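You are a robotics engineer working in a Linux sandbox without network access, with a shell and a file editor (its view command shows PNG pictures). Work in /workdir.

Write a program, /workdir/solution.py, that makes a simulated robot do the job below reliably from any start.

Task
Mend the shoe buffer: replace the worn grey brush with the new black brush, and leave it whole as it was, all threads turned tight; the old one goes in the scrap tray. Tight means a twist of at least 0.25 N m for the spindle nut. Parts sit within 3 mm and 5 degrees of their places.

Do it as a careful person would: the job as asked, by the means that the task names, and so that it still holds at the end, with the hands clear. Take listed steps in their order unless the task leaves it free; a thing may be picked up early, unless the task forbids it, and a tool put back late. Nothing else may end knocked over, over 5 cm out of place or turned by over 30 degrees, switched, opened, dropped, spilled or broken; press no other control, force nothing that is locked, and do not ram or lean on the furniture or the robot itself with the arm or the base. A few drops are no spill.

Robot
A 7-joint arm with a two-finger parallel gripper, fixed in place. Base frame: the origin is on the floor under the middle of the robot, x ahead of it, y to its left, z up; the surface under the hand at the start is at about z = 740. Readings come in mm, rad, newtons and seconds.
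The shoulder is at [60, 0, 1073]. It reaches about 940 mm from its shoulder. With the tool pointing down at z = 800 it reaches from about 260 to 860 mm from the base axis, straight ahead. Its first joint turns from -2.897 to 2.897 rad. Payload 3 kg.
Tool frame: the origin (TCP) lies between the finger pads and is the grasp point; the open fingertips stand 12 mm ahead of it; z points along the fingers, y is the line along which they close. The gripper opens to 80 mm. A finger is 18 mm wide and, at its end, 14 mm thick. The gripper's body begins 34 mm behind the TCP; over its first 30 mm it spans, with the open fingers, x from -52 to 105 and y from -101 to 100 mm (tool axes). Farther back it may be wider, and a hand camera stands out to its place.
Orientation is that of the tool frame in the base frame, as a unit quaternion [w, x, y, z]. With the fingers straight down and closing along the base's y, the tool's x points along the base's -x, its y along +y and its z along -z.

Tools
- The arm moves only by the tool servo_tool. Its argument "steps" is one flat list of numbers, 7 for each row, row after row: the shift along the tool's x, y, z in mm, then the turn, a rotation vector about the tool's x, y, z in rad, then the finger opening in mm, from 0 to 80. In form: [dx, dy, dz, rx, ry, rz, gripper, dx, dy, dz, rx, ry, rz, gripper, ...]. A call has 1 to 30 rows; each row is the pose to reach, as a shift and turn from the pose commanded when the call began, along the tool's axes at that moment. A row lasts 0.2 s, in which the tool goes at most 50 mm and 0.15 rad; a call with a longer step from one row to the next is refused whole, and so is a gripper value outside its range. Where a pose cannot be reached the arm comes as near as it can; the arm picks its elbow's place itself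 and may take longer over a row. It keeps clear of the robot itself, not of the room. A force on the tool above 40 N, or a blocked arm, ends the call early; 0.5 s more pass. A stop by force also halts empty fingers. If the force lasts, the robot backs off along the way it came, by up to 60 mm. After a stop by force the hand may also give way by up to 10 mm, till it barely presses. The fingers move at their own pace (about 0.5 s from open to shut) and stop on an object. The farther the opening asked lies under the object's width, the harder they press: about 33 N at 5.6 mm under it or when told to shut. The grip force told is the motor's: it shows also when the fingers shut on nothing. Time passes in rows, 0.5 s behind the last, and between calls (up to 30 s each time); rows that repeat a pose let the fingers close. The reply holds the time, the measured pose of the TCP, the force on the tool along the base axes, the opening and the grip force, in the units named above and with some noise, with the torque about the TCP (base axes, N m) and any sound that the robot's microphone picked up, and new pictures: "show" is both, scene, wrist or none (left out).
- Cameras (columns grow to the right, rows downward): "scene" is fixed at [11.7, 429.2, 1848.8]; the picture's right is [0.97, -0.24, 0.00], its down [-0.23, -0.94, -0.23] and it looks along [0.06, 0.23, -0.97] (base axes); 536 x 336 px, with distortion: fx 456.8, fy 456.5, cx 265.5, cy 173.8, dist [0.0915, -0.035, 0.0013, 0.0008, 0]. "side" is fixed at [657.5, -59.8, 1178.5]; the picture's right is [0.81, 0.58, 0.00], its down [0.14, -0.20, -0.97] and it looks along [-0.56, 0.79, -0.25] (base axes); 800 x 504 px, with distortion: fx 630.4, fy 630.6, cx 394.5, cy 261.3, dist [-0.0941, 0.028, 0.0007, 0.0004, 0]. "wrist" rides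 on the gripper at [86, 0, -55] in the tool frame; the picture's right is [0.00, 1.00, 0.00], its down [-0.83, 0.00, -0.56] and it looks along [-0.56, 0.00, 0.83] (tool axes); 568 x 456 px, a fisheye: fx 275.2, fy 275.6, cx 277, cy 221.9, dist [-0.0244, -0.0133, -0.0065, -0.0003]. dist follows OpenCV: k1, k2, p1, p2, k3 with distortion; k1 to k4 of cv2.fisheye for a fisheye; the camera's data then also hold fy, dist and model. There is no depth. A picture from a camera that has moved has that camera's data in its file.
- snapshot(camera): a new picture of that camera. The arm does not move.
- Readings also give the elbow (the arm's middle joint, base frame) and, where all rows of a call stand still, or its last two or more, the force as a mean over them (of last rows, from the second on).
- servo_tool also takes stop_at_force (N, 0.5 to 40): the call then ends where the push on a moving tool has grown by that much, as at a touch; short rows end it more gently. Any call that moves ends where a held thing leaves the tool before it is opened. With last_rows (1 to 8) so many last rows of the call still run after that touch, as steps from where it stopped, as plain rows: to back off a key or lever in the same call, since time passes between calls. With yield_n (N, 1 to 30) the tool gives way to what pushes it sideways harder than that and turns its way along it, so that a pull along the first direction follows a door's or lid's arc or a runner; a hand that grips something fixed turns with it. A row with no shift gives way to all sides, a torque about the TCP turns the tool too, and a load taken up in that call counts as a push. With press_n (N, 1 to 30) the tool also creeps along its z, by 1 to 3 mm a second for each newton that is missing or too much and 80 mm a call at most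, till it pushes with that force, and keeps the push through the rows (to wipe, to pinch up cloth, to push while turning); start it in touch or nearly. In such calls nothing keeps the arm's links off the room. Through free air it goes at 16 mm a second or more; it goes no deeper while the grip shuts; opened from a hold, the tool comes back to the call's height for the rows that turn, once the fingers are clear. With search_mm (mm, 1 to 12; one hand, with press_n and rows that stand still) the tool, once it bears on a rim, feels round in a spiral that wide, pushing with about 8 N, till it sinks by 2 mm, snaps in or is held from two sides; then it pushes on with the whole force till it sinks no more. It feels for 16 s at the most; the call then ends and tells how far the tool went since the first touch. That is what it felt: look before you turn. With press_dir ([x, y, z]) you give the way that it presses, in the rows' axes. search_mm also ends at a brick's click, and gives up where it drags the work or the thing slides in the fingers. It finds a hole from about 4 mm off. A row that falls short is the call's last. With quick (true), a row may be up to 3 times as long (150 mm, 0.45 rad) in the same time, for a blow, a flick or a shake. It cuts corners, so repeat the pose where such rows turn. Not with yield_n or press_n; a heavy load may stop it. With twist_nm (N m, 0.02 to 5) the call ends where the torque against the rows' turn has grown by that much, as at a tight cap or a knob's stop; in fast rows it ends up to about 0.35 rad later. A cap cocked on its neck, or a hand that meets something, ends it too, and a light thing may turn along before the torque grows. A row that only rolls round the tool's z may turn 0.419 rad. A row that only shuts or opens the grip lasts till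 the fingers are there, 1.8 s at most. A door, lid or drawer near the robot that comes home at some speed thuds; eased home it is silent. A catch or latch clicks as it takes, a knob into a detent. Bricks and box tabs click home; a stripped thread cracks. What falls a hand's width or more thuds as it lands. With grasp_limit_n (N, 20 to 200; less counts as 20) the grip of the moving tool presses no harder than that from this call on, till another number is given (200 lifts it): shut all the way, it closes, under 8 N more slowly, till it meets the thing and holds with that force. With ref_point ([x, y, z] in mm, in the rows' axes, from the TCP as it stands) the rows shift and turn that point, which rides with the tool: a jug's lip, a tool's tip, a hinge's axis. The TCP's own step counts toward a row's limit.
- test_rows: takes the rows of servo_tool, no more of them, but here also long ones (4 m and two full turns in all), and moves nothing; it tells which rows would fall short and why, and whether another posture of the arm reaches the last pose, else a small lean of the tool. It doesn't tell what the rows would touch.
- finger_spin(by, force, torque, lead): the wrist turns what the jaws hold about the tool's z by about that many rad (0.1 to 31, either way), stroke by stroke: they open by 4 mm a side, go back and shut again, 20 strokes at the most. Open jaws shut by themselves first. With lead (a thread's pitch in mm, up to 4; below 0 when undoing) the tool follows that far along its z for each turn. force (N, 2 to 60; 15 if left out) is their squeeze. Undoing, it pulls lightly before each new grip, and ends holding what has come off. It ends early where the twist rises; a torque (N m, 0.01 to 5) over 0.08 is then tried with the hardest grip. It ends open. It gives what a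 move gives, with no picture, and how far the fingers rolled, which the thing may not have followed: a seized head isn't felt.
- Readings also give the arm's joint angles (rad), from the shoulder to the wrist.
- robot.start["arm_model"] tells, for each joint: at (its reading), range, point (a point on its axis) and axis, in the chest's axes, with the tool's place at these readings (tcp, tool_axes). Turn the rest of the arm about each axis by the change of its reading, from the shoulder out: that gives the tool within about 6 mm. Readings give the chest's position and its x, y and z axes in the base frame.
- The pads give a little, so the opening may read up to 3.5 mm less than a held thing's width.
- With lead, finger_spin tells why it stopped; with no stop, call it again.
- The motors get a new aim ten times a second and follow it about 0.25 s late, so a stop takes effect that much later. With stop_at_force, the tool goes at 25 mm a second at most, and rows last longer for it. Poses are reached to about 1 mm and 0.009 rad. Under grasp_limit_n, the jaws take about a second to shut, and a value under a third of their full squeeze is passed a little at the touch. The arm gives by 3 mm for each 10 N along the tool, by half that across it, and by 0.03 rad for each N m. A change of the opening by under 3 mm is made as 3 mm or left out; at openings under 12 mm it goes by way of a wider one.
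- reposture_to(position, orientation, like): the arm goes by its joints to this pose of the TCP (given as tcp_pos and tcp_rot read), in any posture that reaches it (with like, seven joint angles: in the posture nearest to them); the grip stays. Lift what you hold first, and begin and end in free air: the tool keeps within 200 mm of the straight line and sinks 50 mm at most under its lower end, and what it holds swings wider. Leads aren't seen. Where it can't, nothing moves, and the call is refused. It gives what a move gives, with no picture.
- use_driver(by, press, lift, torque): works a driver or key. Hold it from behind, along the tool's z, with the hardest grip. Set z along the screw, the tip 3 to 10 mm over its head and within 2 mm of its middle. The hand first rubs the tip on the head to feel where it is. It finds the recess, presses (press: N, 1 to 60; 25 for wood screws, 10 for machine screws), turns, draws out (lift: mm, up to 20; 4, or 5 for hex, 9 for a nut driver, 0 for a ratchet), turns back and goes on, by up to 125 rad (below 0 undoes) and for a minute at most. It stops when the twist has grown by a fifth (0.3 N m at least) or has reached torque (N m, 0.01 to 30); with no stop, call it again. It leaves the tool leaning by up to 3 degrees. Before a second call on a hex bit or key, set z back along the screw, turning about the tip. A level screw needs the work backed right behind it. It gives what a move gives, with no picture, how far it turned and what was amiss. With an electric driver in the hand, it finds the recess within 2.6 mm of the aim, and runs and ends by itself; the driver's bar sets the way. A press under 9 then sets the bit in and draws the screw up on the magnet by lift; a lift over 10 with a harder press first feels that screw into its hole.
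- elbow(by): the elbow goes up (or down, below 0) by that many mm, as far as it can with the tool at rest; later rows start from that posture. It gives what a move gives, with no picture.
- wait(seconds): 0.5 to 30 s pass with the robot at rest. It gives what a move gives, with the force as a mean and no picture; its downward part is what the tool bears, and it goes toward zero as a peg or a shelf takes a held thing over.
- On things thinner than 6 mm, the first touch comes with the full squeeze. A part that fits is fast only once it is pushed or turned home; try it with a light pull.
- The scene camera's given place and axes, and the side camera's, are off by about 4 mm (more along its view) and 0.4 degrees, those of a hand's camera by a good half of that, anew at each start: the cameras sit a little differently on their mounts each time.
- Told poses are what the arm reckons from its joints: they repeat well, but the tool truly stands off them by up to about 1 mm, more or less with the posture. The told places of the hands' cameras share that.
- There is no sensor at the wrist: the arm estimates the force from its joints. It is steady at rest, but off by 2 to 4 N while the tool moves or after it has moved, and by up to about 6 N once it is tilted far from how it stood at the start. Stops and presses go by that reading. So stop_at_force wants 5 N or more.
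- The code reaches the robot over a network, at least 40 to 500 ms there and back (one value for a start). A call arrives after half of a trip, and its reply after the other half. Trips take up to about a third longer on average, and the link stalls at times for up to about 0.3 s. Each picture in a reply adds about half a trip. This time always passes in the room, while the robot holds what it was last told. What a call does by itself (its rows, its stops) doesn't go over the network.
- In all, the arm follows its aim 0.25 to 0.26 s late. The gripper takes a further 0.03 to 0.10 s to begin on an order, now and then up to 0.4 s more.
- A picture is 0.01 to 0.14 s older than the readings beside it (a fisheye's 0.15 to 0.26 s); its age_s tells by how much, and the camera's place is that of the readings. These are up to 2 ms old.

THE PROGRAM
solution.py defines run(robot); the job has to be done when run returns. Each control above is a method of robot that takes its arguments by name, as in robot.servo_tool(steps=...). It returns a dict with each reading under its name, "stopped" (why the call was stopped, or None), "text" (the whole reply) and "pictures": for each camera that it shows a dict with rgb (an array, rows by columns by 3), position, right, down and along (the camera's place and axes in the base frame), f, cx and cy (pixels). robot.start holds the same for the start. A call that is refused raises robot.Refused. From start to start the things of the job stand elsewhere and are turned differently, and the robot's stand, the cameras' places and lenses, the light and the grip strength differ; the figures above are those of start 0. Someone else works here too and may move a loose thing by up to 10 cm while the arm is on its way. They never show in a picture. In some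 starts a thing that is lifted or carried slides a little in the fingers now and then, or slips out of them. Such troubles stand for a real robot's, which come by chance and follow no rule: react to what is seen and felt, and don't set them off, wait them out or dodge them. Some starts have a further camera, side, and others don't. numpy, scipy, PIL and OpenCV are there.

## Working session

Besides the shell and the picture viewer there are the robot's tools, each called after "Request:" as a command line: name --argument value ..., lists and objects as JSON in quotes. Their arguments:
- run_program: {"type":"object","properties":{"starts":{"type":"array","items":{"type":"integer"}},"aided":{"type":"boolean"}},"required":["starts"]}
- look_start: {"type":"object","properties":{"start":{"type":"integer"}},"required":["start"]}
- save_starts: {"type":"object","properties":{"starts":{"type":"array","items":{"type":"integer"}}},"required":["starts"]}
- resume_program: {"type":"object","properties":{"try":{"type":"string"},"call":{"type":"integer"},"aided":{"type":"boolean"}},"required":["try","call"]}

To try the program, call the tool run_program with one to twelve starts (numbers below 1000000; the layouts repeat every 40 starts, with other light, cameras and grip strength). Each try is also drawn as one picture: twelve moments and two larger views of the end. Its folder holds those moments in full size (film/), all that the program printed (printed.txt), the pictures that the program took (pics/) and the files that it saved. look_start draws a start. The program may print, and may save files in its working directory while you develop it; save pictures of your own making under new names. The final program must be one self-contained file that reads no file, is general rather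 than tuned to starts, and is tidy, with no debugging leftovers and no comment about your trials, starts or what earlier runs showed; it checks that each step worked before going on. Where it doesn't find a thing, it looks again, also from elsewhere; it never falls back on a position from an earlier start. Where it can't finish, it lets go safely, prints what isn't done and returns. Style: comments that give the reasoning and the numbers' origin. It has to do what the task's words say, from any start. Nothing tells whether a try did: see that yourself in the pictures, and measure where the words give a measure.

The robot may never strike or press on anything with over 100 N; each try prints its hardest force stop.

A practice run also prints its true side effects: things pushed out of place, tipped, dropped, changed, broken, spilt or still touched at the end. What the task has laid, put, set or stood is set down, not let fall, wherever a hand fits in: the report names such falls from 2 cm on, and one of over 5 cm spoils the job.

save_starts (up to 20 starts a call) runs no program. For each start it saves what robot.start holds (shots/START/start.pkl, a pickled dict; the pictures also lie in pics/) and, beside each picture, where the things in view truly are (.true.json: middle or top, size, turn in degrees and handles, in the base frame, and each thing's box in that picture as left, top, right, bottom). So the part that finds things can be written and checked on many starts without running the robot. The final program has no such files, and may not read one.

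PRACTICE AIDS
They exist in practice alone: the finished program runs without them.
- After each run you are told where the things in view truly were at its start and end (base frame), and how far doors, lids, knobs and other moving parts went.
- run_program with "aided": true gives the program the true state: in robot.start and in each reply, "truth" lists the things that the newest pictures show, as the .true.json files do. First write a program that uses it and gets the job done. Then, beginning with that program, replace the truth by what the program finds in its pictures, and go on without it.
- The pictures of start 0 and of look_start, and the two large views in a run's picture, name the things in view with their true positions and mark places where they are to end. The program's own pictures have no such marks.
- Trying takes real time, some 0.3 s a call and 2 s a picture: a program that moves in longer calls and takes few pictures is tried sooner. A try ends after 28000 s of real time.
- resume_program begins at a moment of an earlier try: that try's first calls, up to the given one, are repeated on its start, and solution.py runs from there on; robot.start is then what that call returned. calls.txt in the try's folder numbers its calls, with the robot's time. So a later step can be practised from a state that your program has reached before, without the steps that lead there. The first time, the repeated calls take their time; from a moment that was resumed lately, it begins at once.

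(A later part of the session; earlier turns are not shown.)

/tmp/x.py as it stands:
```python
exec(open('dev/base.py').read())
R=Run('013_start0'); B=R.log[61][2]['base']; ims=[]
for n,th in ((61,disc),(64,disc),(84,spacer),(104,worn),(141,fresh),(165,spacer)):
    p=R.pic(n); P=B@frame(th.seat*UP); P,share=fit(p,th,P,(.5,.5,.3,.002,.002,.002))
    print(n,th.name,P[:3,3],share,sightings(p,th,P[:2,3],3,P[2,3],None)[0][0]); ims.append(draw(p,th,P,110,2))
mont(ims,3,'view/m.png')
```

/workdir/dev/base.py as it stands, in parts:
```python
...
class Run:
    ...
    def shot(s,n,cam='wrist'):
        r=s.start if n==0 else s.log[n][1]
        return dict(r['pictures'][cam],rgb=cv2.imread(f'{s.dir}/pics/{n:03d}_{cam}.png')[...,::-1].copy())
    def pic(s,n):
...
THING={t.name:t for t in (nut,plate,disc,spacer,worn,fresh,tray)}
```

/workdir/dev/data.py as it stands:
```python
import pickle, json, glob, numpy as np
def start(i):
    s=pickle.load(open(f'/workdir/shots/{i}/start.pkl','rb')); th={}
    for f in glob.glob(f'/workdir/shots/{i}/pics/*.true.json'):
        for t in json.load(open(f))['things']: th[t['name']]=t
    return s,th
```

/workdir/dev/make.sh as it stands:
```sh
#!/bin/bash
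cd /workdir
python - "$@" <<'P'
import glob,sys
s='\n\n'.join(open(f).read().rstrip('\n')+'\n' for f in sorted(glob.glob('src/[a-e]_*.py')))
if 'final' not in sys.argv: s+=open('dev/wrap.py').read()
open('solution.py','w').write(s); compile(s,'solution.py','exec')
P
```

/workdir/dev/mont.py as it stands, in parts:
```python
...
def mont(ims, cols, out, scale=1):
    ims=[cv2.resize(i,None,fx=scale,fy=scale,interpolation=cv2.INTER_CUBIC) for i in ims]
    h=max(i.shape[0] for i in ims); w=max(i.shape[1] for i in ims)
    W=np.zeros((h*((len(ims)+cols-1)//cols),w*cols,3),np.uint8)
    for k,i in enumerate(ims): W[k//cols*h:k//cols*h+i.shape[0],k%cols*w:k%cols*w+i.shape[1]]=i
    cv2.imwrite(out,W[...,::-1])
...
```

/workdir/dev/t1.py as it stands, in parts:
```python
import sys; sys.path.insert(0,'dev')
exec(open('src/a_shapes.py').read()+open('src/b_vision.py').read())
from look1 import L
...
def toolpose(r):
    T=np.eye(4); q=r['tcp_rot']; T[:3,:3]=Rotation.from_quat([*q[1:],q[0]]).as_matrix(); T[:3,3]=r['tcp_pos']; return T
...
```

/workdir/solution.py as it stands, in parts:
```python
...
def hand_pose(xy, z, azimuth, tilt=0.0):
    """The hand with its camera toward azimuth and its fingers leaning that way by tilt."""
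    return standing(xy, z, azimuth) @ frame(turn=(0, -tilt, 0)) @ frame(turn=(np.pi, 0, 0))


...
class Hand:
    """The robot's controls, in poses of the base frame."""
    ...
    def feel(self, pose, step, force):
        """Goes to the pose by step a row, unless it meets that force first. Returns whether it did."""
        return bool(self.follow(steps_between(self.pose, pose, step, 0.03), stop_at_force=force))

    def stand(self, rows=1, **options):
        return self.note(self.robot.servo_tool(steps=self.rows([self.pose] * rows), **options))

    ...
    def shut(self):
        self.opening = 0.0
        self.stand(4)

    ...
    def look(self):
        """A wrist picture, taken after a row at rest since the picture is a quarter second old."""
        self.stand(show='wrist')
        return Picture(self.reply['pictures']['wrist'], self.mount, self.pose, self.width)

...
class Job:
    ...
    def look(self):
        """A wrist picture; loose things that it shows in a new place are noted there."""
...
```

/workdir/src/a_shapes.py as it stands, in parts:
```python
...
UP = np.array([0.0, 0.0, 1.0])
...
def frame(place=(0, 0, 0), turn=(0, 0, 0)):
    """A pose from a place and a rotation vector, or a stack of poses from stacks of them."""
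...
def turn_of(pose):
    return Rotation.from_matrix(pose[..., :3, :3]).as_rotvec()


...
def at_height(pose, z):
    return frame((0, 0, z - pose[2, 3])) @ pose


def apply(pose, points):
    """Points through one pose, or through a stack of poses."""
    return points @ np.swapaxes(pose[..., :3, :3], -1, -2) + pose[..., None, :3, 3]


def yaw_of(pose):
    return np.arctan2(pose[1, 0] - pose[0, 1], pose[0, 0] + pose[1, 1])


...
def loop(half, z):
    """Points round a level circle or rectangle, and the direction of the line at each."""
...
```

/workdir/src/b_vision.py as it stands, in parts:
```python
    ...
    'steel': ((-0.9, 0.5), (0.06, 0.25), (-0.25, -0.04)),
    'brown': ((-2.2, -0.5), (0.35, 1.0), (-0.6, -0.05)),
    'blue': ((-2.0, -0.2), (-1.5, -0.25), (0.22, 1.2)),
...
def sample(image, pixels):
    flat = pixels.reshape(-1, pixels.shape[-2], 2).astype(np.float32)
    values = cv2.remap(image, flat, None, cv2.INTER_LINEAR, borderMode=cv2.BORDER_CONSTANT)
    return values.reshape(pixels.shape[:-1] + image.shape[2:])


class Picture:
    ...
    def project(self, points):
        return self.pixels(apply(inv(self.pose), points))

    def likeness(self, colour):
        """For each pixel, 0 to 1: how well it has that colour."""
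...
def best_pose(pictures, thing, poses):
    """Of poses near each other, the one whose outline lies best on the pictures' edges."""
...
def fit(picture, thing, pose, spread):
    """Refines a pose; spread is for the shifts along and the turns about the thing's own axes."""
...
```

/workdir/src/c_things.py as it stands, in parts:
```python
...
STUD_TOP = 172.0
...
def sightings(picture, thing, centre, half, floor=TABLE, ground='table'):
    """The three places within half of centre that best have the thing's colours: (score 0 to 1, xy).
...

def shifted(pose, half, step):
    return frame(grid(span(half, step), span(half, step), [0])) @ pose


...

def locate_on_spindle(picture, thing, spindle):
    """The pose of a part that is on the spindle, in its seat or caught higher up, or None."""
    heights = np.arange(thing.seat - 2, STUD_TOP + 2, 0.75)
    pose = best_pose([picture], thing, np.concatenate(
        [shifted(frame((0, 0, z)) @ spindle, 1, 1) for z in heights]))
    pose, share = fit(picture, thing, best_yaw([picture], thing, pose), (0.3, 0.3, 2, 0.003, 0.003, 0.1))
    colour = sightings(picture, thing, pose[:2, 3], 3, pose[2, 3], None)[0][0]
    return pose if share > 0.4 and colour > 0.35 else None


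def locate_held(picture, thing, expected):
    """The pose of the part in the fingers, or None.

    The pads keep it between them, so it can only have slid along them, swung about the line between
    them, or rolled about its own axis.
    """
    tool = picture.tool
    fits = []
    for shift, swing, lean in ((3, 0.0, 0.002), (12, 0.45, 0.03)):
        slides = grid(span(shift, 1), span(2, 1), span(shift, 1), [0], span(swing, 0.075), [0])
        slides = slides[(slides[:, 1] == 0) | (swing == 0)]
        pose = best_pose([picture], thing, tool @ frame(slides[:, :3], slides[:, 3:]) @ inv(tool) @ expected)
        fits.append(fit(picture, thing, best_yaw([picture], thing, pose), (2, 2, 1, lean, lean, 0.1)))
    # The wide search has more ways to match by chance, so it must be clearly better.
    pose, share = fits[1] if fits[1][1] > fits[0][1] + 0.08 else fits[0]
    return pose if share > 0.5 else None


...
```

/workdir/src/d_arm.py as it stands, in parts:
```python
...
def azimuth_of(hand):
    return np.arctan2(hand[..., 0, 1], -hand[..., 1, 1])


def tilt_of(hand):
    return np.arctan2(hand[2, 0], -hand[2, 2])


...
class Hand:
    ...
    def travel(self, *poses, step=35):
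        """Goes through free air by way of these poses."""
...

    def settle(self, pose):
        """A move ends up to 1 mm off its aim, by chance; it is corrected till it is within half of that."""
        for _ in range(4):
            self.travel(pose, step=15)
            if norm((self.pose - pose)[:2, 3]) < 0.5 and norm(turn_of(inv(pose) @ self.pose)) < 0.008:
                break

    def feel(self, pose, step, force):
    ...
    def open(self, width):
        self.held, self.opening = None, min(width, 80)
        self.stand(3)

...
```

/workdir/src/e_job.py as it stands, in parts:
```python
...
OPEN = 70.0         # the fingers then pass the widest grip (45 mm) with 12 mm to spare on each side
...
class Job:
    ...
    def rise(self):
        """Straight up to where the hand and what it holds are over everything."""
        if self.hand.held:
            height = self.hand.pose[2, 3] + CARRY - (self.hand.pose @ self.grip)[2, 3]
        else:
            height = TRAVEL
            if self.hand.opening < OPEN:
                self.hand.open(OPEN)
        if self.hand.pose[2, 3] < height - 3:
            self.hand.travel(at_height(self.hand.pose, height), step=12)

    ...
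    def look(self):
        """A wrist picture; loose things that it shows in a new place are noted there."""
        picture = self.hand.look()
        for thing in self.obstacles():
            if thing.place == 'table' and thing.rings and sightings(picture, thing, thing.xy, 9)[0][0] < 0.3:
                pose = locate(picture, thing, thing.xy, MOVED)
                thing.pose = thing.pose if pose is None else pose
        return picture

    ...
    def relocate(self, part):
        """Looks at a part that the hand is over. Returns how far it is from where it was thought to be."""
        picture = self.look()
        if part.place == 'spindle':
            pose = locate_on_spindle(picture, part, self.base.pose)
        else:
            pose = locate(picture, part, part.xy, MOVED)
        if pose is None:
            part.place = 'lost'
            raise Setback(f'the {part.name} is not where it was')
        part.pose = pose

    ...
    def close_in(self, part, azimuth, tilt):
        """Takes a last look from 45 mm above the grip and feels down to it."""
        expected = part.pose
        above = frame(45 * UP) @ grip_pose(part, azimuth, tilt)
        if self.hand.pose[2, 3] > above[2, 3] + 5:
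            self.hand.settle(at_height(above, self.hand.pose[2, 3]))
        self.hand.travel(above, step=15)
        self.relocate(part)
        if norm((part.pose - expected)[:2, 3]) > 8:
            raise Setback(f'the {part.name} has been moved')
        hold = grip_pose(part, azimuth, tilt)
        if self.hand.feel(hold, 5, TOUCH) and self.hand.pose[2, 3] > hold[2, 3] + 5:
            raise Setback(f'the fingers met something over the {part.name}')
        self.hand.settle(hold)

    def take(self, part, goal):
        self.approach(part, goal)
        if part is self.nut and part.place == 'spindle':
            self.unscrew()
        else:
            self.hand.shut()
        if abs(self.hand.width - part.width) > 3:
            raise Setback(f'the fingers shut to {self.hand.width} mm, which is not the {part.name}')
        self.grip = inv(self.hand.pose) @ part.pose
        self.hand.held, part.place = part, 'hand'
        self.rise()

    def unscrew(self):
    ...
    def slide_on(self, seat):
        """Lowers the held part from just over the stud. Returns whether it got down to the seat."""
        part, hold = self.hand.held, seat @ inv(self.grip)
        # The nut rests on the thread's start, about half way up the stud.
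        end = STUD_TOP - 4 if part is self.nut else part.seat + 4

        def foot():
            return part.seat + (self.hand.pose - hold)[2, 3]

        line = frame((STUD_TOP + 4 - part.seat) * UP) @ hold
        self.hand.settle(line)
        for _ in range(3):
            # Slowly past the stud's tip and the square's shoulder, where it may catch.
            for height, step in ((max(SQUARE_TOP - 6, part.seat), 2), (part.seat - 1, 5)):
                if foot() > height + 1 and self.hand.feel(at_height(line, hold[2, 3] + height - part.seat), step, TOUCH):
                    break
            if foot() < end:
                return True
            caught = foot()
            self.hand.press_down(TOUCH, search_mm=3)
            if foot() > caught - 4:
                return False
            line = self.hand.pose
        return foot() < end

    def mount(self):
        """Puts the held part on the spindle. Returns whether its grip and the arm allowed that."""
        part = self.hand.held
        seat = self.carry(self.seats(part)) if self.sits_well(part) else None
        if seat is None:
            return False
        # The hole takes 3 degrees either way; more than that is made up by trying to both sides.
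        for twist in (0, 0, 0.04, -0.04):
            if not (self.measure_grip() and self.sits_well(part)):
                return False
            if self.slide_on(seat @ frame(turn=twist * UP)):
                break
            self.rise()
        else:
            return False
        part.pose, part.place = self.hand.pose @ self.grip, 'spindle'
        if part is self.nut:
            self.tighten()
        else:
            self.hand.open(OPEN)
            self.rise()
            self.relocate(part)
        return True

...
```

```bash
cd /workdir; head -20 runs/013_start0/calls.txt; python - <<'E'
s=open('/workdir/dev/base.py').read()
s=s.replace("""        return dict(r['pictures'][cam],rgb=cv2.imread(f'{s.dir}/pics/{n:03d}_{cam}.png')[...,::-1].copy())""",
"""        files=sorted(glob.glob(f'{s.dir}/pics/*_{cam}.png'),key=lambda f:int(f.split('/')[-1].split('_')[0]))
        order=[0]+[k for k,(w,q,j) in s.log.items() if cam in q['pictures']]
        return dict(r['pictures'][cam],rgb=cv2.imread(files[order.index(n)])[...,::-1].copy())""")
open('/workdir/dev/base.py','w').write(s)
E
python /tmp/x.py
```

```text
1 4.3 s servo_tool
2 5.1 s servo_tool
3 8.8 s servo_tool
4 9.6 s servo_tool
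5 13.3 s servo_tool
6 14.1 s servo_tool
7 17.7 s servo_tool
8 18.5 s servo_tool
9 22.1 s servo_tool
10 22.9 s servo_tool
11 27.7 s servo_tool
12 28.4 s servo_tool
13 29.8 s servo_tool
14 30.5 s servo_tool
15 33.5 s servo_tool
16 34.5 s servo_tool
17 35.5 s servo_tool
18 36.4 s servo_tool
19 37.4 s servo_tool
20 98.9 s finger_spin
61 polishing disc [ 71.44 690.49 855.98] 0.8608695652173913 0.29897046
64 polishing disc [ 71.69 690.55 856.05] 0.7565217391304347 0.80145603
84 spindle spacer [ 71.72 690.53 840.06] 0.752 0.5891559
104 worn grey brush [ 71.58 690.41 802.  ] 0.6022727272727273 0.96958125
141 black brush [ 71.66 690.06 802.1 ] 0.7329545454545454 0.96199864
165 spindle spacer [ 71.67 690.8  840.08] 0.8492063492063492 0.55698246
```

View /workdir/view/m.png

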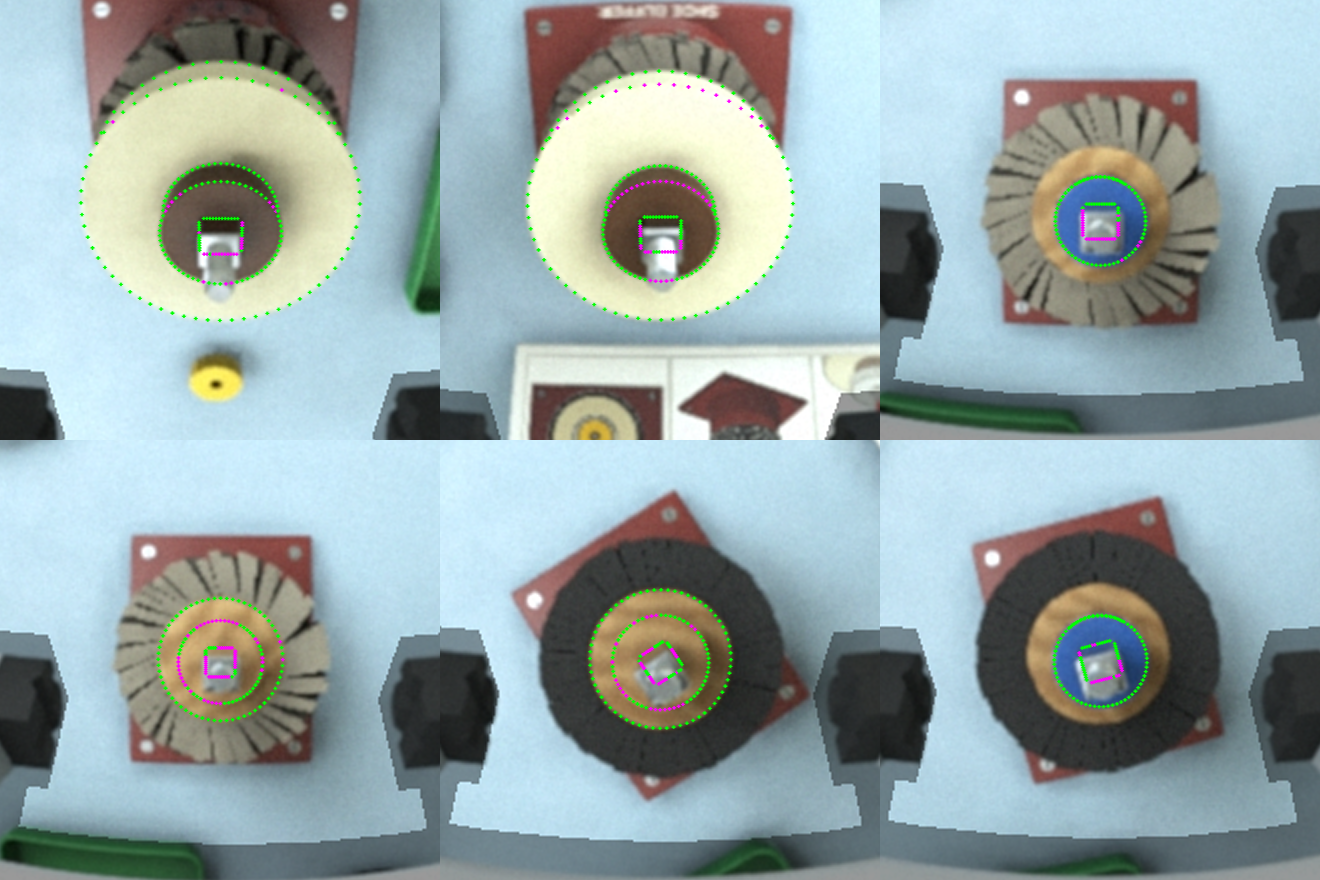

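```bash
cd /workdir; python - <<'E'
def sub(f,a,b,n=1):
    s=open(f).read(); assert s.count(a)>=1,(f,a); open(f,'w').write(s.replace(a,b))
s=open('src/c_things.py').read()
i,j=s.index('def locate_on_spindle'),s.index('def locate_held')
s=s[:i]+'''def locate_on_spindle(picture, thing, spindle, height=None):
    """The pose of a part that is on the spindle, or None.

    Unless its height over the table is given, all from its seat up are tried. That needs the slanting
    view of an upright hand; a leaning hand looks straight down and can't tell heights apart.
    """
    rims = replace(thing, hole=())      # the spindle hides the hole
    heights = np.arange(thing.seat - 2, STUD_TOP + 2, 0.75) if height is None else [height]
    pose = best_pose([picture], rims, np.concatenate([shifted(frame(z * UP) @ spindle, 1, 1) for z in heights]))
    pose, share = fit(picture, rims, pose, (0.3, 0.3, 1 if height is None else 0.1, 0.002, 0.002, 0.001))
    colour = sightings(picture, thing, pose[:2, 3], 3, pose[2, 3], None)[0][0]
    return pose if share > 0.55 and colour > 0.2 else None


'''+s[j:]
open('src/c_things.py','w').write(s)
sub('src/b_vision.py',"'brown': ((-2.2, -0.5), (0.35, 1.0), (-0.6, -0.05))","'brown': ((-2.2, -0.4), (0.25, 1.0), (-0.6, -0.03))")
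sub('src/e_job.py','''            if thing.place == 'table' and thing.rings and sightings(picture, thing, thing.xy, 9)[0][0] < 0.3:
''','''            if thing.place == 'table' and thing.rings and has_left(picture, thing):
''')
sub('src/c_things.py','''def shifted(''','''def has_left(picture, thing):
    """Whether the picture shows bare table in a good part of the place where the thing stood."""
    _, inner, outer, height = thing.rings[-1]
    ring = apply(thing.pose, loop(((inner + outer) / 2,), height)[0])
    return sample(picture.likeness('table'), picture.project(ring)).mean() > 0.25


def shifted(''')
sub('src/e_job.py','''            pose = locate_on_spindle(picture, part, self.base.pose)
        else:''','''            height = None if part is self.nut else (part.pose - self.base.pose)[2, 3]
            pose = locate_on_spindle(picture, part, self.base.pose, height)
        else:''')
sub('src/e_job.py','''            self.hand.settle(at_height(above, self.hand.pose[2, 3]))''','''            self.hand.settle(at_height(above, self.hand.pose[2, 3]), 1.5)''')
sub('src/e_job.py','''        self.hand.settle(hold)''','''        self.hand.settle(hold, 1.0)''')
sub('src/e_job.py','''        self.hand.settle(line)''','''        self.hand.settle(line, 0.5)''')
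sub('src/e_job.py','''        part.pose, part.place = self.hand.pose @ self.grip, 'spindle'
''','''        part.pose, part.place = self.hand.pose @ self.grip if part is self.nut else seat, 'spindle'
''')
sub('src/d_arm.py','''    def settle(self, pose):
        """A move ends up to 1 mm off its aim, by chance; it is corrected till it is within half of that."""
        for _ in range(4):
            self.travel(pose, step=15)
            if norm((self.pose - pose)[:2, 3]) < 0.5 and norm(turn_of(inv(pose) @ self.pose)) < 0.008:
                break
''','''    def settle(self, pose, within):
        """A move ends up to 1 mm off its aim, by chance; it is repeated till it ends within that many mm."""
        for _ in range(5):
            miss = inv(pose) @ self.pose
            if norm((self.pose - pose)[:3, 3] * (1, 1, 0.5)) < within and norm(turn_of(miss)) < 0.015 * within:
                break
            self.travel(pose, step=15)
''')
sub('src/e_job.py','''        self.rise()
        for part in self.parts:''','''        self.rise()
        for part in self.parts:''')
sub('src/e_job.py','''            if self.hand.opening < OPEN:''','''            if abs(self.hand.opening - OPEN) > 1:''')
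E
dev/make.sh
```

```text
(no output)
```

Request:
run_program --starts '[0,1,2,3,4,5,6,7]' --aided true

```text
start 0: the program ran to its end; ended at 702 s after 258 calls; force stops 0; side effects: none; picture: runs/014_start0/film.png
truly, at the start (base frame, mm): black brush middle [271.0, 790.0, 759.0], turned 78.0 degrees; spindle spacer middle [70.0, 690.0, 848.0], turned 0.0 degrees; polishing disc middle [70.0, 690.0, 871.0], turned 0.0 degrees; clamp plate middle [70.0, 690.0, 891.0], turned 0.0 degrees; spindle nut middle [70.0, 690.0, 905.0], turned 0.0 degrees; worn grey brush middle [70.0, 690.0, 821.0], turned 0.0 degrees; scrap top [260.0, 615.0, 744.0], turned 0.0 degrees
truly, at the end (base frame, mm): black brush middle [71.0, 690.0, 821.0], turned 90.0 degrees; spindle spacer middle [71.0, 690.0, 848.0], turned 0.0 degrees; polishing disc middle [-164.0, 579.0, 755.0], turned 20.0 degrees; clamp plate middle [-140.0, 660.0, 745.0], turned 0.0 degrees; spindle nut middle [70.0, 481.0, 749.0], turned 13.0 degrees; worn grey brush middle [260.0, 618.0, 763.0], turned -31.0 degrees; scrap top [260.0, 615.0, 744.0], turned 0.0 degrees; shoe buffer leaflet middle [-35.0, 962.0, 873.0], turned -1.0 degrees
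Setback: the fingers shut to 29.5 mm, which is not the polishing disc
Setback: the fingers shut to 29.0 mm, which is not the polishing disc
Setback: the fingers shut to 29.0 mm, which is not the polishing disc
Setback: the fingers shut to 29.2 mm, which is not the polishing disc
Setback: the polishing disc has been moved
Setback: the fingers shut to 29.5 mm, which is not the polishing disc
Setback: the fingers shut to 29.2 mm, which is not the polishing disc
Setback: the fingers shut to 29.2 mm, which is not the polishing disc
Setback: the fingers shut to 29.5 mm, which is not the polishing disc
Setback: the fingers shut to 29.2 mm, which is not the polishing disc
Setback: the fingers shut to 29.5 mm, which is not the polishing disc
Setback: the fingers shut to 29.2 mm, which is not the polishing disc
Setback: the fingers shut to 29.2 mm, which is not the polishing disc
Setback: the fingers shut to 29.2 mm, which is not the polishing disc
Setback: the fingers shut to 29.5 mm, which is not the polishing disc
Setback: the fingers shut to 29.2 mm, which is not the polishing disc
Not done: too much went wrong.

start 1: the program ran to its end; ended at 270 s after 45 calls; force stops 0; side effects: sb flange is still touched; picture: runs/014_start1/film.png
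truly, at the start (base frame, mm): black brush middle [722.0, 110.0, 759.0], turned 127.0 degrees; polishing disc middle [640.0, 230.0, 871.0], turned -90.0 degrees; clamp plate middle [640.0, 230.0, 891.0], turned -90.0 degrees; spindle nut middle [640.0, 230.0, 905.0], turned -90.0 degrees; worn grey brush middle [640.0, 230.0, 821.0], turned -90.0 degrees; scrap top [565.0, 40.0, 744.0], turned -90.0 degrees
truly, at the end (base frame, mm): black brush middle [722.0, 110.0, 759.0], turned 127.0 degrees; polishing disc middle [640.0, 230.0, 871.0], turned -90.0 degrees; clamp plate middle [640.0, 231.0, 937.0], turned -90.0 degrees; spindle nut middle [429.0, 261.0, 749.0], turned 75.0 degrees; worn grey brush middle [640.0, 230.0, 821.0], turned -90.0 degrees; scrap top [565.0, 40.0, 744.0], turned -90.0 degrees; scrap tray middle [565.0, 40.0, 752.0], turned -90.0 degrees; shoe buffer leaflet middle [921.0, 196.0, 873.0], turned -90.0 degrees
Not done: there is no place to put the clamp plate down.
Traceback (most recent call last):
  File "solution.py", line 1303, in run
    _run(Proxy())
    ~~~~^^^^^^^^^
  File "solution.py", line 1244, in run
    job.withdraw()
    ~~~~~~~~~~~~^^
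  File "solution.py", line 1233, in withdraw
    self.park()
    ~~~~~~~~~^^
  File "solution.py", line 1091, in park
    raise Stuck(f'there is no place to put the {part.name} down')
<run_path>.Stuck: there is no place to put the clamp plate down

start 2: the program ran to its end; ended at 240 s after 29 calls; force stops 0; side effects: sb knob is still touched; picture: runs/014_start2/film.png
truly, at the start (base frame, mm): black brush middle [605.0, -543.0, 759.0], turned 59.0 degrees; polishing disc middle [651.0, -325.0, 871.0], turned -135.0 degrees; clamp plate middle [651.0, -325.0, 891.0], turned -135.0 degrees; spindle nut middle [651.0, -325.0, 905.0], turned -135.0 degrees; worn grey brush middle [651.0, -325.0, 821.0], turned -135.0 degrees; scrap top [463.0, -407.0, 744.0], turned -135.0 degrees
truly, at the end (base frame, mm): black brush middle [605.0, -543.0, 759.0], turned 59.0 degrees; polishing disc middle [651.0, -325.0, 871.0], turned -135.0 degrees; clamp plate middle [651.0, -325.0, 891.0], turned -135.0 degrees; spindle nut middle [651.0, -325.0, 941.0], turned -94.0 degrees; worn grey brush middle [651.0, -325.0, 821.0], turned -135.0 degrees; scrap top [463.0, -407.0, 744.0], turned -135.0 degrees; shoe buffer leaflet middle [886.0, -390.0, 873.0], turned -138.0 degrees; scrap tray middle [463.0, -407.0, 752.0], turned -135.0 degrees
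Not done: there is no place to put the spindle nut down.
Traceback (most recent call last):
  File "solution.py", line 1303, in run
    _run(Proxy())
    ~~~~^^^^^^^^^
  File "solution.py", line 1244, in run
    job.withdraw()
    ~~~~~~~~~~~~^^
  File "solution.py", line 1233, in withdraw
    self.park()
    ~~~~~~~~~^^
  File "solution.py", line 1091, in park
    raise Stuck(f'there is no place to put the {part.name} down')
<run_path>.Stuck: there is no place to put the spindle nut down

start 3: the program ran to its end; ended at 14 s after 17 calls; force stops 0; side effects: none; picture: runs/014_start3/film.png
truly, at the start (base frame, mm): black brush middle [424.0, 706.0, 759.0], turned -152.0 degrees; spindle spacer middle [70.0, 690.0, 848.0], turned 0.0 degrees; polishing disc middle [70.0, 690.0, 871.0], turned 0.0 degrees; clamp plate middle [70.0, 690.0, 891.0], turned 0.0 degrees; spindle nut middle [70.0, 690.0, 905.0], turned 0.0 degrees; worn grey brush middle [70.0, 690.0, 821.0], turned 0.0 degrees; scrap top [260.0, 615.0, 744.0], turned 0.0 degrees
truly, at the end (base frame, mm): black brush middle [424.0, 706.0, 759.0], turned -152.0 degrees; spindle spacer middle [70.0, 690.0, 848.0], turned 0.0 degrees; polishing disc middle [70.0, 690.0, 871.0], turned 0.0 degrees; clamp plate middle [70.0, 690.0, 891.0], turned 0.0 degrees; spindle nut middle [70.0, 690.0, 905.0], turned 0.0 degrees; worn grey brush middle [70.0, 690.0, 821.0], turned 0.0 degrees; scrap top [260.0, 615.0, 744.0], turned 0.0 degrees
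Setback: 80.1 is not a number from 0 to 80
Setback: 80.1 is not a number from 0 to 80
Setback: 80.1 is not a number from 0 to 80
Setback: 80.1 is not a number from 0 to 80
Setback: 80.1 is not a number from 0 to 80
Setback: 80.1 is not a number from 0 to 80
Setback: 80.1 is not a number from 0 to 80
Setback: 80.1 is not a number from 0 to 80
Setback: 80.1 is not a number from 0 to 80
Setback: 80.1 is not a number from 0 to 80
Setback: 80.1 is not a number from 0 to 80
Setback: 80.1 is not a number from 0 to 80
Setback: 80.1 is not a number from 0 to 80
Setback: 80.1 is not a number from 0 to 80
Setback: 80.1 is not a number from 0 to 80
Setback: 80.1 is not a number from 0 to 80
Not done: too much went wrong.

start 4: the program ran to its end; ended at 725 s after 242 calls; force stops 0; side effects: none; picture: runs/014_start4/film.png
truly, at the start (base frame, mm): black brush middle [864.0, 40.0, 759.0], turned -147.0 degrees; spindle spacer middle [740.0, 280.0, 848.0], turned -90.0 degrees; polishing disc middle [740.0, 280.0, 871.0], turned -90.0 degrees; clamp plate middle [740.0, 280.0, 891.0], turned -90.0 degrees; spindle nut middle [740.0, 280.0, 905.0], turned -90.0 degrees; worn grey brush middle [740.0, 280.0, 821.0], turned -90.0 degrees; scrap top [665.0, 90.0, 744.0], turned -90.0 degrees
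truly, at the end (base frame, mm): black brush middle [864.0, 40.0, 759.0], turned -147.0 degrees; spindle spacer middle [770.0, -140.0, 748.0], turned -120.0 degrees; polishing disc middle [470.0, 430.0, 755.0], turned -56.0 degrees; clamp plate middle [500.0, 310.0, 745.0], turned -90.0 degrees; spindle nut middle [591.0, 431.0, 749.0], turned -62.0 degrees; worn grey brush middle [666.0, 90.0, 763.0], turned -120.0 degrees; scrap top [665.0, 90.0, 744.0], turned -90.0 degrees; scrap tray middle [665.0, 90.0, 752.0], turned -90.0 degrees
Setback: the worn grey brush needs another grip
Setback: the worn grey brush needs another grip
Setback: the worn grey brush has left the fingers
Setback: the worn grey brush needs another grip
Setback: the worn grey brush needs another grip
Setback: the worn grey brush has been moved
Setback: the worn grey brush needs another grip
Setback: the worn grey brush needs another grip
Setback: the worn grey brush needs another grip
Setback: the worn grey brush needs another grip
Not done: the arm has no way to grip the black brush.

start 5: the program ran to its end; ended at 13 s after 17 calls; force stops 0; side effects: none; picture: runs/014_start5/film.png
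truly, at the start (base frame, mm): black brush middle [749.0, 262.0, 759.0], turned -109.0 degrees; spindle spacer middle [640.0, 380.0, 848.0], turned -90.0 degrees; polishing disc middle [640.0, 380.0, 871.0], turned -90.0 degrees; clamp plate middle [640.0, 380.0, 891.0], turned -90.0 degrees; spindle nut middle [640.0, 380.0, 905.0], turned -90.0 degrees; worn grey brush middle [640.0, 380.0, 821.0], turned -90.0 degrees; scrap top [565.0, 190.0, 744.0], turned -90.0 degrees
truly, at the end (base frame, mm): black brush middle [749.0, 262.0, 759.0], turned -109.0 degrees; spindle spacer middle [640.0, 380.0, 848.0], turned -90.0 degrees; polishing disc middle [640.0, 380.0, 871.0], turned -90.0 degrees; clamp plate middle [640.0, 380.0, 891.0], turned -90.0 degrees; spindle nut middle [640.0, 380.0, 905.0], turned -90.0 degrees; worn grey brush middle [640.0, 380.0, 821.0], turned -90.0 degrees; scrap top [565.0, 190.0, 744.0], turned -90.0 degrees
Setback: 80.1 is not a number from 0 to 80
Setback: 80.1 is not a number from 0 to 80
Setback: 80.1 is not a number from 0 to 80
Setback: 80.1 is not a number from 0 to 80
Setback: 80.1 is not a number from 0 to 80
Setback: 80.1 is not a number from 0 to 80
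Setback: 80.1 is not a number from 0 to 80
Setback: 80.1 is not a number from 0 to 80
Setback: 80.1 is not a number from 0 to 80
Setback: 80.1 is not a number from 0 to 80
Setback: 80.1 is not a number from 0 to 80
Setback: 80.1 is not a number from 0 to 80
Setback: 80.1 is not a number from 0 to 80
Setback: 80.1 is not a number from 0 to 80
Setback: 80.1 is not a number from 0 to 80
Setback: 80.1 is not a number from 0 to 80
Not done: too much went wrong.

start 6: the program ran to its end; ended at 14 s after 17 calls; force stops 0; side effects: none; picture: runs/014_start6/film.png
truly, at the start (base frame, mm): black brush middle [713.0, 110.0, 759.0], turned 74.0 degrees; polishing disc middle [640.0, 230.0, 871.0], turned -90.0 degrees; clamp plate middle [640.0, 230.0, 891.0], turned -90.0 degrees; spindle nut middle [640.0, 230.0, 905.0], turned -90.0 degrees; worn grey brush middle [640.0, 230.0, 821.0], turned -90.0 degrees; scrap top [565.0, 40.0, 744.0], turned -90.0 degrees; scrap tray middle [565.0, 40.0, 752.0], turned -90.0 degrees
truly, at the end (base frame, mm): black brush middle [713.0, 110.0, 759.0], turned 74.0 degrees; polishing disc middle [640.0, 230.0, 871.0], turned -90.0 degrees; clamp plate middle [640.0, 230.0, 891.0], turned -90.0 degrees; spindle nut middle [640.0, 230.0, 905.0], turned -90.0 degrees; worn grey brush middle [640.0, 230.0, 821.0], turned -90.0 degrees; scrap top [565.0, 40.0, 744.0], turned -90.0 degrees; scrap tray middle [565.0, 40.0, 752.0], turned -90.0 degrees
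Setback: 80.2 is not a number from 0 to 80
Setback: 80.2 is not a number from 0 to 80
Setback: 80.2 is not a number from 0 to 80
Setback: 80.2 is not a number from 0 to 80
Setback: 80.2 is not a number from 0 to 80
Setback: 80.2 is not a number from 0 to 80
Setback: 80.2 is not a number from 0 to 80
Setback: 80.2 is not a number from 0 to 80
Setback: 80.2 is not a number from 0 to 80
Setback: 80.2 is not a number from 0 to 80
Setback: 80.2 is not a number from 0 to 80
Setback: 80.2 is not a number from 0 to 80
Setback: 80.2 is not a number from 0 to 80
Setback: 80.2 is not a number from 0 to 80
Setback: 80.2 is not a number from 0 to 80
Setback: 80.2 is not a number from 0 to 80
Not done: too much went wrong.

start 7: the program ran to its end; ended at 390 s after 101 calls; force stops 0; side effects: sb worn is still touched; picture: runs/014_start7/film.png
truly, at the start (base frame, mm): black brush middle [867.0, 119.0, 759.0], turned -101.0 degrees; spindle spacer middle [740.0, 280.0, 848.0], turned -90.0 degrees; polishing disc middle [740.0, 280.0, 871.0], turned -90.0 degrees; clamp plate middle [740.0, 280.0, 891.0], turned -90.0 degrees; spindle nut middle [740.0, 280.0, 905.0], turned -90.0 degrees; worn grey brush middle [740.0, 280.0, 821.0], turned -90.0 degrees; scrap top [665.0, 90.0, 744.0], turned -90.0 degrees; scrap tray middle [665.0, 90.0, 752.0], turned -90.0 degrees
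truly, at the end (base frame, mm): black brush middle [867.0, 119.0, 759.0], turned -101.0 degrees; spindle spacer middle [772.0, -140.0, 748.0], turned -149.0 degrees; polishing disc middle [439.0, 371.0, 755.0], turned -90.0 degrees; clamp plate middle [560.0, 431.0, 745.0], turned -60.0 degrees; spindle nut middle [531.0, 280.0, 749.0], turned -133.0 degrees; worn grey brush middle [739.0, 279.0, 951.0], turned -90.0 degrees; scrap top [665.0, 90.0, 744.0], turned -90.0 degrees; shoe buffer leaflet middle [930.0, 426.0, 873.0], turned -95.0 degrees; scrap tray middle [665.0, 90.0, 752.0], turned -90.0 degrees
Setback: the buffer could not be measured
Not done: there is no place to put the worn grey brush down.
Traceback (most recent call last):
  File "solution.py", line 1303, in run
    _run(Proxy())
    ~~~~^^^^^^^^^
  File "solution.py", line 1244, in run
    job.withdraw()
    ~~~~~~~~~~~~^^
  File "solution.py", line 1233, in withdraw
    self.park()
    ~~~~~~~~~^^
  File "solution.py", line 1091, in park
    raise Stuck(f'there is no place to put the {part.name} down')
<run_path>.Stuck: there is no place to put the worn grey brush down
```

```bash
cd /workdir; cut -c1-200 runs/014_start0/trace.txt | sed -n '/^13[0-9] /,/^16[0-9] /p' | head -70; echo; tail -22 runs/014_start1/trace.txt | head -8| cut -c1-200; tail -22 runs/014_start2/trace.txt | head -8| cut -c1-200;  grep -E 'plan|SETB|calib' runs/014_start7/trace.txt | cut -c1-200
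```

```text
130 447.1 mount.rise.travel [ 69.1 688.5 945.5] az 29 t 45.2 F [ 0.   1.6 -0.5] w 69.8 |  
131 447.9 mount.relocate.look.look [ 69.2 688.6 945.3] az 29 t 45.2 F [ 0.1  1.6 -0.7] w 69.8 |  
       locate_on_spindle spindle spacer [ 71.7 690.3 839.9] lean 0.0 share 0.75 err [ 0.7  0.3 -0.1] yaw 0.1 true tilt 0
       plan 48 feasible 22 best 0.21 0.3s
132 451.0 take.approach.travel [-109.2  540.2  963.2] az 15 t 0.0 F [ 0.7  1.2 -0.6] w 69.8 |  
133 451.7 take.approach.relocate.look.look [-109.   540.4  963.1] az 15 t 0.0 F [ 0.7  1.1 -0.6] w 69.8 |  
       locate polishing disc [-109.6  540.5  740. ] lean 0.0 share 0.92 err [ 0.4  0.5 -0. ] yaw -0.6 true tilt 0
134 454.8 take.approach.close_in.travel [-109.4  540.7  816.2] az 15 t 0.0 F [0.5 1.3 0.2] w 69.8 |  
135 455.6 take.approach.close_in.relocate.look.look [-109.4  540.7  816.3] az 15 t 0.0 F [0.5 1.3 0.3] w 69.8 |  
       locate polishing disc [-109.5  540.6  739.8] lean 0.0 share 0.96 err [ 0.5  0.6 -0.2] yaw 0.5 true tilt 0
136 458.5 take.approach.close_in.feel [-109.5  540.4  771.5] az 15 t 0.0 F [1.  0.9 0.3] w 69.8 |  
137 460.1 take.shut [-109.5  540.4  771.5] az 15 t 0.0 F [0.8 1.3 0.6] w 29.5 |  
  SETBACK the fingers shut to 29.5 mm, which is not the polishing disc
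138 461.5 rise.open [-109.5  540.4  771.5] az 15 t 0.0 F [0.9 1.3 0.6] w 69.5 |  
139 465.2 rise.travel [-109.6  540.8  944.6] az 15 t 0.0 F [ 1.4  0.9 -1.4] w 69.5 |  
       plan 48 feasible 22 best 0.09 0.2s
140 466.8 take.approach.travel [-109.7  541.2  963.6] az 15 t -0.2 F [ 0.5  0.  -0.4] w 69.5 |  
141 467.6 take.approach.relocate.look.look [-109.7  541.1  963.5] az 15 t -0.2 F [ 0.4  0.  -0.5] w 69.5 |  
       locate polishing disc [-109.9  540.3  739.9] lean 0.0 share 0.92 err [ 0.1  0.3 -0.1] yaw 1.0 true tilt 0
142 470.7 take.approach.close_in.travel [-109.2  540.6  816.5] az 15 t 0.1 F [ 0.4  0.6 -0.9] w 69.5 |  
143 471.5 take.approach.close_in.relocate.look.look [-109.2  540.6  816.7] az 15 t 0.1 F [ 0.4  0.6 -0.9] w 69.5 |  
       locate polishing disc [-109.6  540.8  740. ] lean 0.0 share 0.95 err [ 0.4  0.8 -0. ] yaw 0.6 true tilt 0
144 474.5 take.approach.close_in.feel [-109.3  540.7  771. ] az 15 t -0.0 F [-0.2  0.3  0.2] w 69.5 |  
145 476.3 take.shut [-109.2  540.6  771. ] az 15 t 0.1 F [-0.1  0.2  0.5] w 29.0 |  
  SETBACK the fingers shut to 29.0 mm, which is not the polishing disc
146 477.7 rise.open [-109.3  540.6  771. ] az 15 t 0.1 F [-0.2  0.3  0.5] w 69.8 |  
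147 481.5 rise.travel [-109.7  540.   944.8] az 15 t 0.1 F [-0.5 -0.3 -0.8] w 69.8 |  
       plan 48 feasible 22 best 0.09 0.3s
148 483.1 take.approach.travel [-109.4  541.2  963.9] az 15 t 0.1 F [ 0.8  1.  -1. ] w 69.8 |  
149 483.9 take.approach.relocate.look.look [-109.4  541.1  963.9] az 15 t 0.1 F [ 0.8  1.1 -1. ] w 69.8 |  
       locate polishing disc [-109.8  540.9  740. ] lean 0.0 share 0.91 err [ 1.2 -0.1  0. ] yaw 0.3 true tilt 0
150 487.0 take.approach.close_in.travel [-110.2  541.   816.3] az 15 t 0.1 F [-0.2  1.  -0.8] w 69.8 |  
151 487.8 take.approach.close_in.relocate.look.look [-110.2  540.9  816.5] az 15 t 0.1 F [-0.1  1.  -0.8] w 69.8 |  
       locate polishing disc [-109.8  541.2  739.9] lean 0.0 share 0.94 err [ 1.2  0.2 -0.1] yaw 0.5 true tilt 0
152 490.9 take.approach.close_in.feel [-110.   541.5  771.9] az 15 t -0.0 F [0.8 1.7 0. ] w 69.8 |  
153 492.5 take.shut [-109.9  541.4  771.8] az 15 t -0.3 F [ 1.3  0.8 -1. ] w 29.0 |  
  SETBACK the fingers shut to 29.0 mm, which is not the polishing disc
154 493.9 rise.open [-110.   541.4  771.8] az 15 t -0.3 F [ 1.2  1.  -1.1] w 70.5 |  
155 497.6 rise.travel [-110.7  541.   944.5] az 15 t -0.3 F [ 1.9  1.2 -1.4] w 70.5 |  
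       plan 48 feasible 22 best 0.09 0.2s
156 499.2 take.approach.travel [-110.   542.1  963.7] az 15 t 0.1 F [ 1.   1.7 -2.4] w 70.5 |  
157 500.0 take.approach.relocate.look.look [-110.   542.1  963.6] az 15 t 0.1 F [ 1.   1.6 -2.3] w 70.5 |  
       locate polishing disc [-110.   541.4  740. ] lean 0.0 share 0.92 err [ 1.   0.4 -0. ] yaw 1.5 true tilt 0
158 503.0 take.approach.close_in.travel [-109.5  540.8  816.2] az 15 t 0.1 F [ 0.5  1.5 -0.3] w 70.5 |  
159 503.8 take.approach.close_in.relocate.look.look [-109.4  540.8  816.4] az 15 t 0.1 F [ 0.6  1.6 -0.3] w 70.5 |  
       locate polishing disc [-110.4  541.6  740. ] lean 0.0 share 0.96 err [0.6 0.6 0. ] yaw 0.7 true tilt 0
160 506.6 take.approach.close_in.feel [-110.4  541.4  771.8] az 15 t -0.0 F [0.6 0.5 0. ] w 70.5 |  

 42 265.7 take.approach.close_in.feel [640.2 230.  899.5] az -30 t 0.1 F [0.2 0.6 0.3] w 70.2 |  
 43 267.3 take.shut [640.2 230.  899.7] az -30 t 0.1 F [0.5 0.4 0.8] w 44.6 |  
 44 268.8 take.rise.travel [640.2 230.7 945.6] az -30 t -0.2 F [ 0.2 -0.3 -1. ] w 44.6 |  
 45 269.6 measure_grip.look.look [640.2 230.6 945.4] az -30 t -0.2 F [ 0.  -0.3 -1.1] w 44.6 |  
       locate_held clamp plate [639.5 231.4 931.7] lean 1.0 share 0.88 in tool [-0.9 -0.4 13.7] err [-0.6  0.4 -0.3] yaw -1.3 true tilt 0
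       plan 384 feasible 0 best inf 0.3s
       plan 384 feasible 0 best inf 0.3s
Traceback (most recent call last):
Traceback (most recent call last):
```

```bash
cd /workdir; cat > dev/grips.py <<'E'
exec(open('dev/base.py').read())
for d in sorted(sum([glob.glob(f'runs/{r}_*') for r in sys.argv[1:]],[])):
    R=Run(d.split('/')[1]); L_=R.log
    for n,(w,r,j) in L_.items():
        if w.endswith('take.shut'):
            T=toolpose(r); name,(P,pl)=min(((k,v) for k,v in j['poses'].items() if v[0] is not None and 'tray' not in k),key=lambda kv:norm(kv[1][0][:3,3]+[0,0,THING[kv[0]].ledge+14]-T[:3,3]))
            print(f"{name:16s} {pl:8s} rel az {np.degrees(azimuth_of(T)-yaw_of(P))%360:5.0f} {np.degrees(azimuth_of(T)-yaw_of(P))%90:3.0f} tilt {np.degrees(tilt_of(T)):3.0f} dz {T[2,3]-P[2,3]:.1f} w {r['gripper_width']} f {r['gripper_force']}",d[5:],n)
E
python dev/grips.py 013 014 | sort | awk '!/start0 (1[7-9]|2|3)[0-9]/'; cat > /tmp/x.py <<'E'
exec(open('dev/base.py').read())
R=Run('014_start0'); ims=[]
for n in (135,143): ims.append(R.shot(n)['rgb'])
mont(ims,2,'view/m.png',1.5)
E
python /tmp/x.py
```

```text
black brush      table    rel az   147  57 tilt  45 dz 40.3 w 35.0 f 33.0 014_start0 102
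black brush      table    rel az   236  56 tilt  45 dz 40.8 w 35.0 f 33.0 013_start0 130
clamp plate      spindle  rel az   105  15 tilt   0 dz 13.0 w 44.5 f 32.5 014_start0 41
clamp plate      spindle  rel az   105  15 tilt   0 dz 13.2 w 44.5 f 32.7 013_start0 50
clamp plate      spindle  rel az   122  32 tilt   0 dz 13.3 w 44.6 f 31.0 014_start4 41
clamp plate      spindle  rel az   331  61 tilt   0 dz 13.7 w 44.6 f 31.7 014_start1 43
clamp plate      spindle  rel az   345  75 tilt  -0 dz 14.0 w 44.5 f 39.5 014_start7 52
polishing disc   spindle  rel az    90  90 tilt  -0 dz 30.6 w 34.8 f 33.2 014_start0 56
polishing disc   spindle  rel az   107  17 tilt  -0 dz 31.1 w 35.3 f 30.7 014_start4 57
polishing disc   spindle  rel az   269  89 tilt  -0 dz 31.8 w 34.8 f 33.0 013_start0 73
polishing disc   spindle  rel az   360  90 tilt   0 dz 31.0 w 34.6 f 39.6 014_start7 67
polishing disc   table    rel az   344  74 tilt   0 dz 31.0 w 29.0 f 33.4 014_start0 145
polishing disc   table    rel az   344  74 tilt   0 dz 31.7 w 29.5 f 27.5 014_start0 137
polishing disc   table    rel az   344  74 tilt   0 dz 31.8 w 29.2 f 29.5 014_start0 161
polishing disc   table    rel az   344  74 tilt  -0 dz 31.9 w 29.0 f 32.8 014_start0 153
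spindle spacer   spindle  rel az    45  45 tilt  45 dz 16.4 w 31.2 f 32.9 014_start0 71
spindle spacer   spindle  rel az   123  33 tilt  45 dz 16.1 w 31.0 f 31.6 014_start4 72
spindle spacer   spindle  rel az   186   6 tilt  45 dz 16.3 w 30.5 f 32.6 013_start0 93
spindle spacer   spindle  rel az   330  60 tilt  45 dz 16.6 w 30.8 f 39.8 014_start7 83
spindle spacer   table    rel az    29  29 tilt  45 dz 16.4 w 30.8 f 33.2 014_start0 120
spindle spacer   table    rel az   164  74 tilt  45 dz 16.2 w 30.8 f 33.3 013_start0 152
worn grey brush  spindle  rel az    30  30 tilt  45 dz 40.3 w 35.2 f 33.0 014_start0 86
worn grey brush  spindle  rel az   122  32 tilt  45 dz 39.7 w 35.3 f 31.1 014_start4 88
worn grey brush  spindle  rel az   183   3 tilt  45 dz 39.8 w 35.0 f 32.9 013_start0 113
worn grey brush  spindle  rel az   315  45 tilt  45 dz 41.0 w 35.3 f 40.2 014_start7 99
worn grey brush  table    rel az   204  24 tilt   0 dz 36.9 w 35.3 f 30.8 014_start4 135
worn grey brush  table    rel az   210  30 tilt   0 dz 36.9 w 35.3 f 30.7 014_start4 170
worn grey brush  table    rel az   210  30 tilt   0 dz 37.1 w 35.3 f 30.8 014_start4 200
worn grey brush  table    rel az   210  30 tilt  -0 dz 37.2 w 35.3 f 30.8 014_start4 215
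worn grey brush  table    rel az   210  30 tilt  -0 dz 38.4 w 35.3 f 31.0 014_start4 230
worn grey brush  table    rel az   211  31 tilt   0 dz 37.9 w 35.3 f 31.1 014_start4 150
worn grey brush  table    rel az   211  31 tilt  -0 dz 37.5 w 35.3 f 30.8 014_start4 185
worn grey brush  table    rel az   297  27 tilt   0 dz 37.5 w 35.3 f 31.2 014_start4 118
worn grey brush  table    rel az   300  30 tilt  -0 dz 37.1 w 35.3 f 30.7 014_start4 103
```

View /workdir/view/m.png

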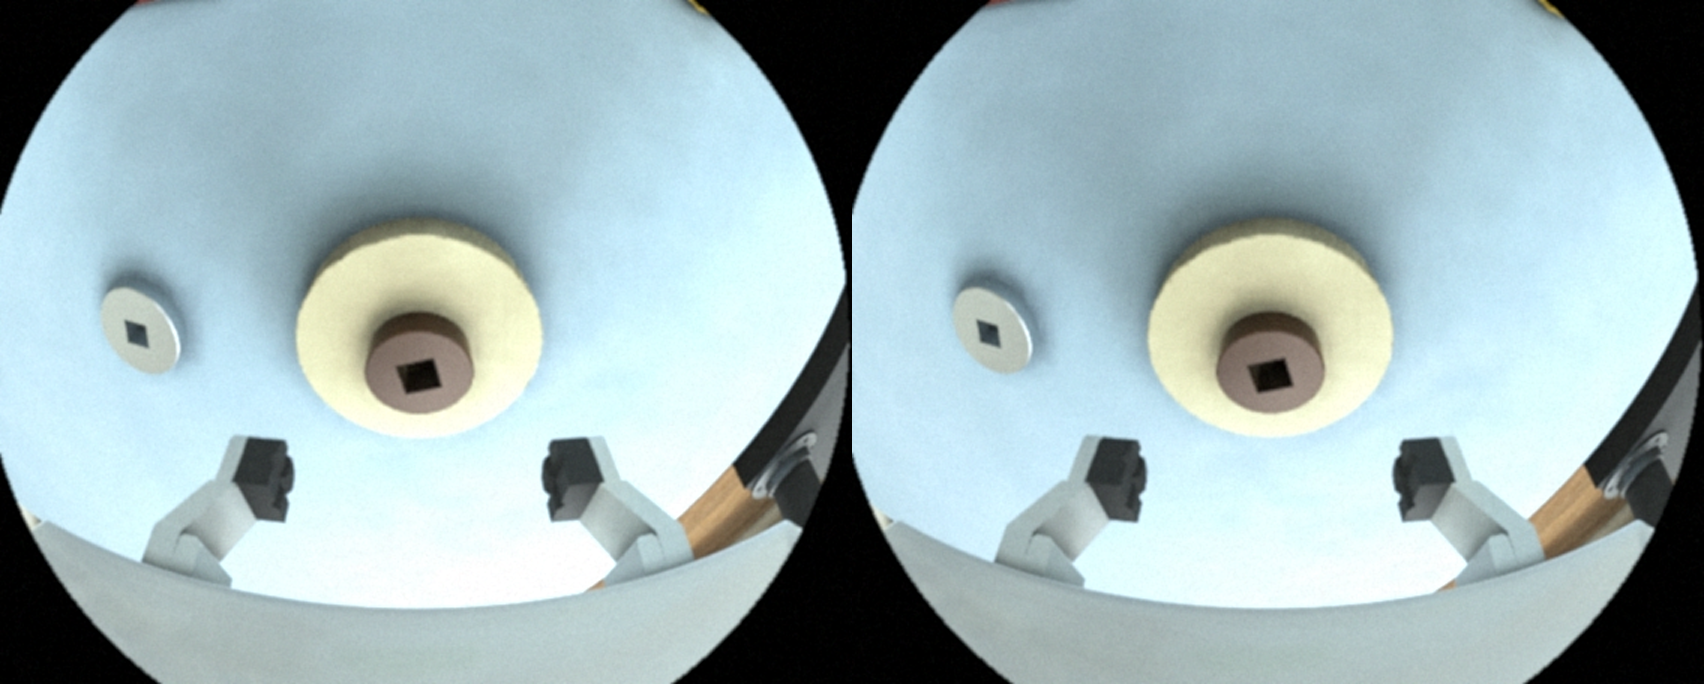

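```bash
cd /workdir; cat > dev/x1.py <<'E'
def run(robot):
    h=Hand(robot); h.opening=70; P=h.pose.copy(); xy=P[:2,3]
    def say(t): print(t,h.pose[:3,3].round(1),h.width,h.reply['gripper_force'],h.reply['contact_force'],[(q['centre'],q['yaw'],q['tilt']) for q in h.reply.get('truth',[]) if 'disc' in q['name']])
    h.shut(); say('shut'); h.look(); say('look'); h.travel(frame(30*UP)@P); h.look(); say('lift'); h.feel(P,5,8); h.open(70)
    for az in (0,30,45,90):
        h.travel(hand_pose(xy,771.5,np.radians(az))); h.shut(); h.look(); say(az); h.open(70)
    h.travel(P); h.opening=0; h.stand(6,grasp_limit_n=20); h.look(); say('limit')
E
python - <<'P'
import glob
s='\n\n'.join(open(f).read() for f in sorted(glob.glob('/workdir/src/[a-d]_*.py')))+open('/workdir/dev/x1.py').read()
open('/workdir/solution.py','w').write(s)
P
```

```text
(no output)
```

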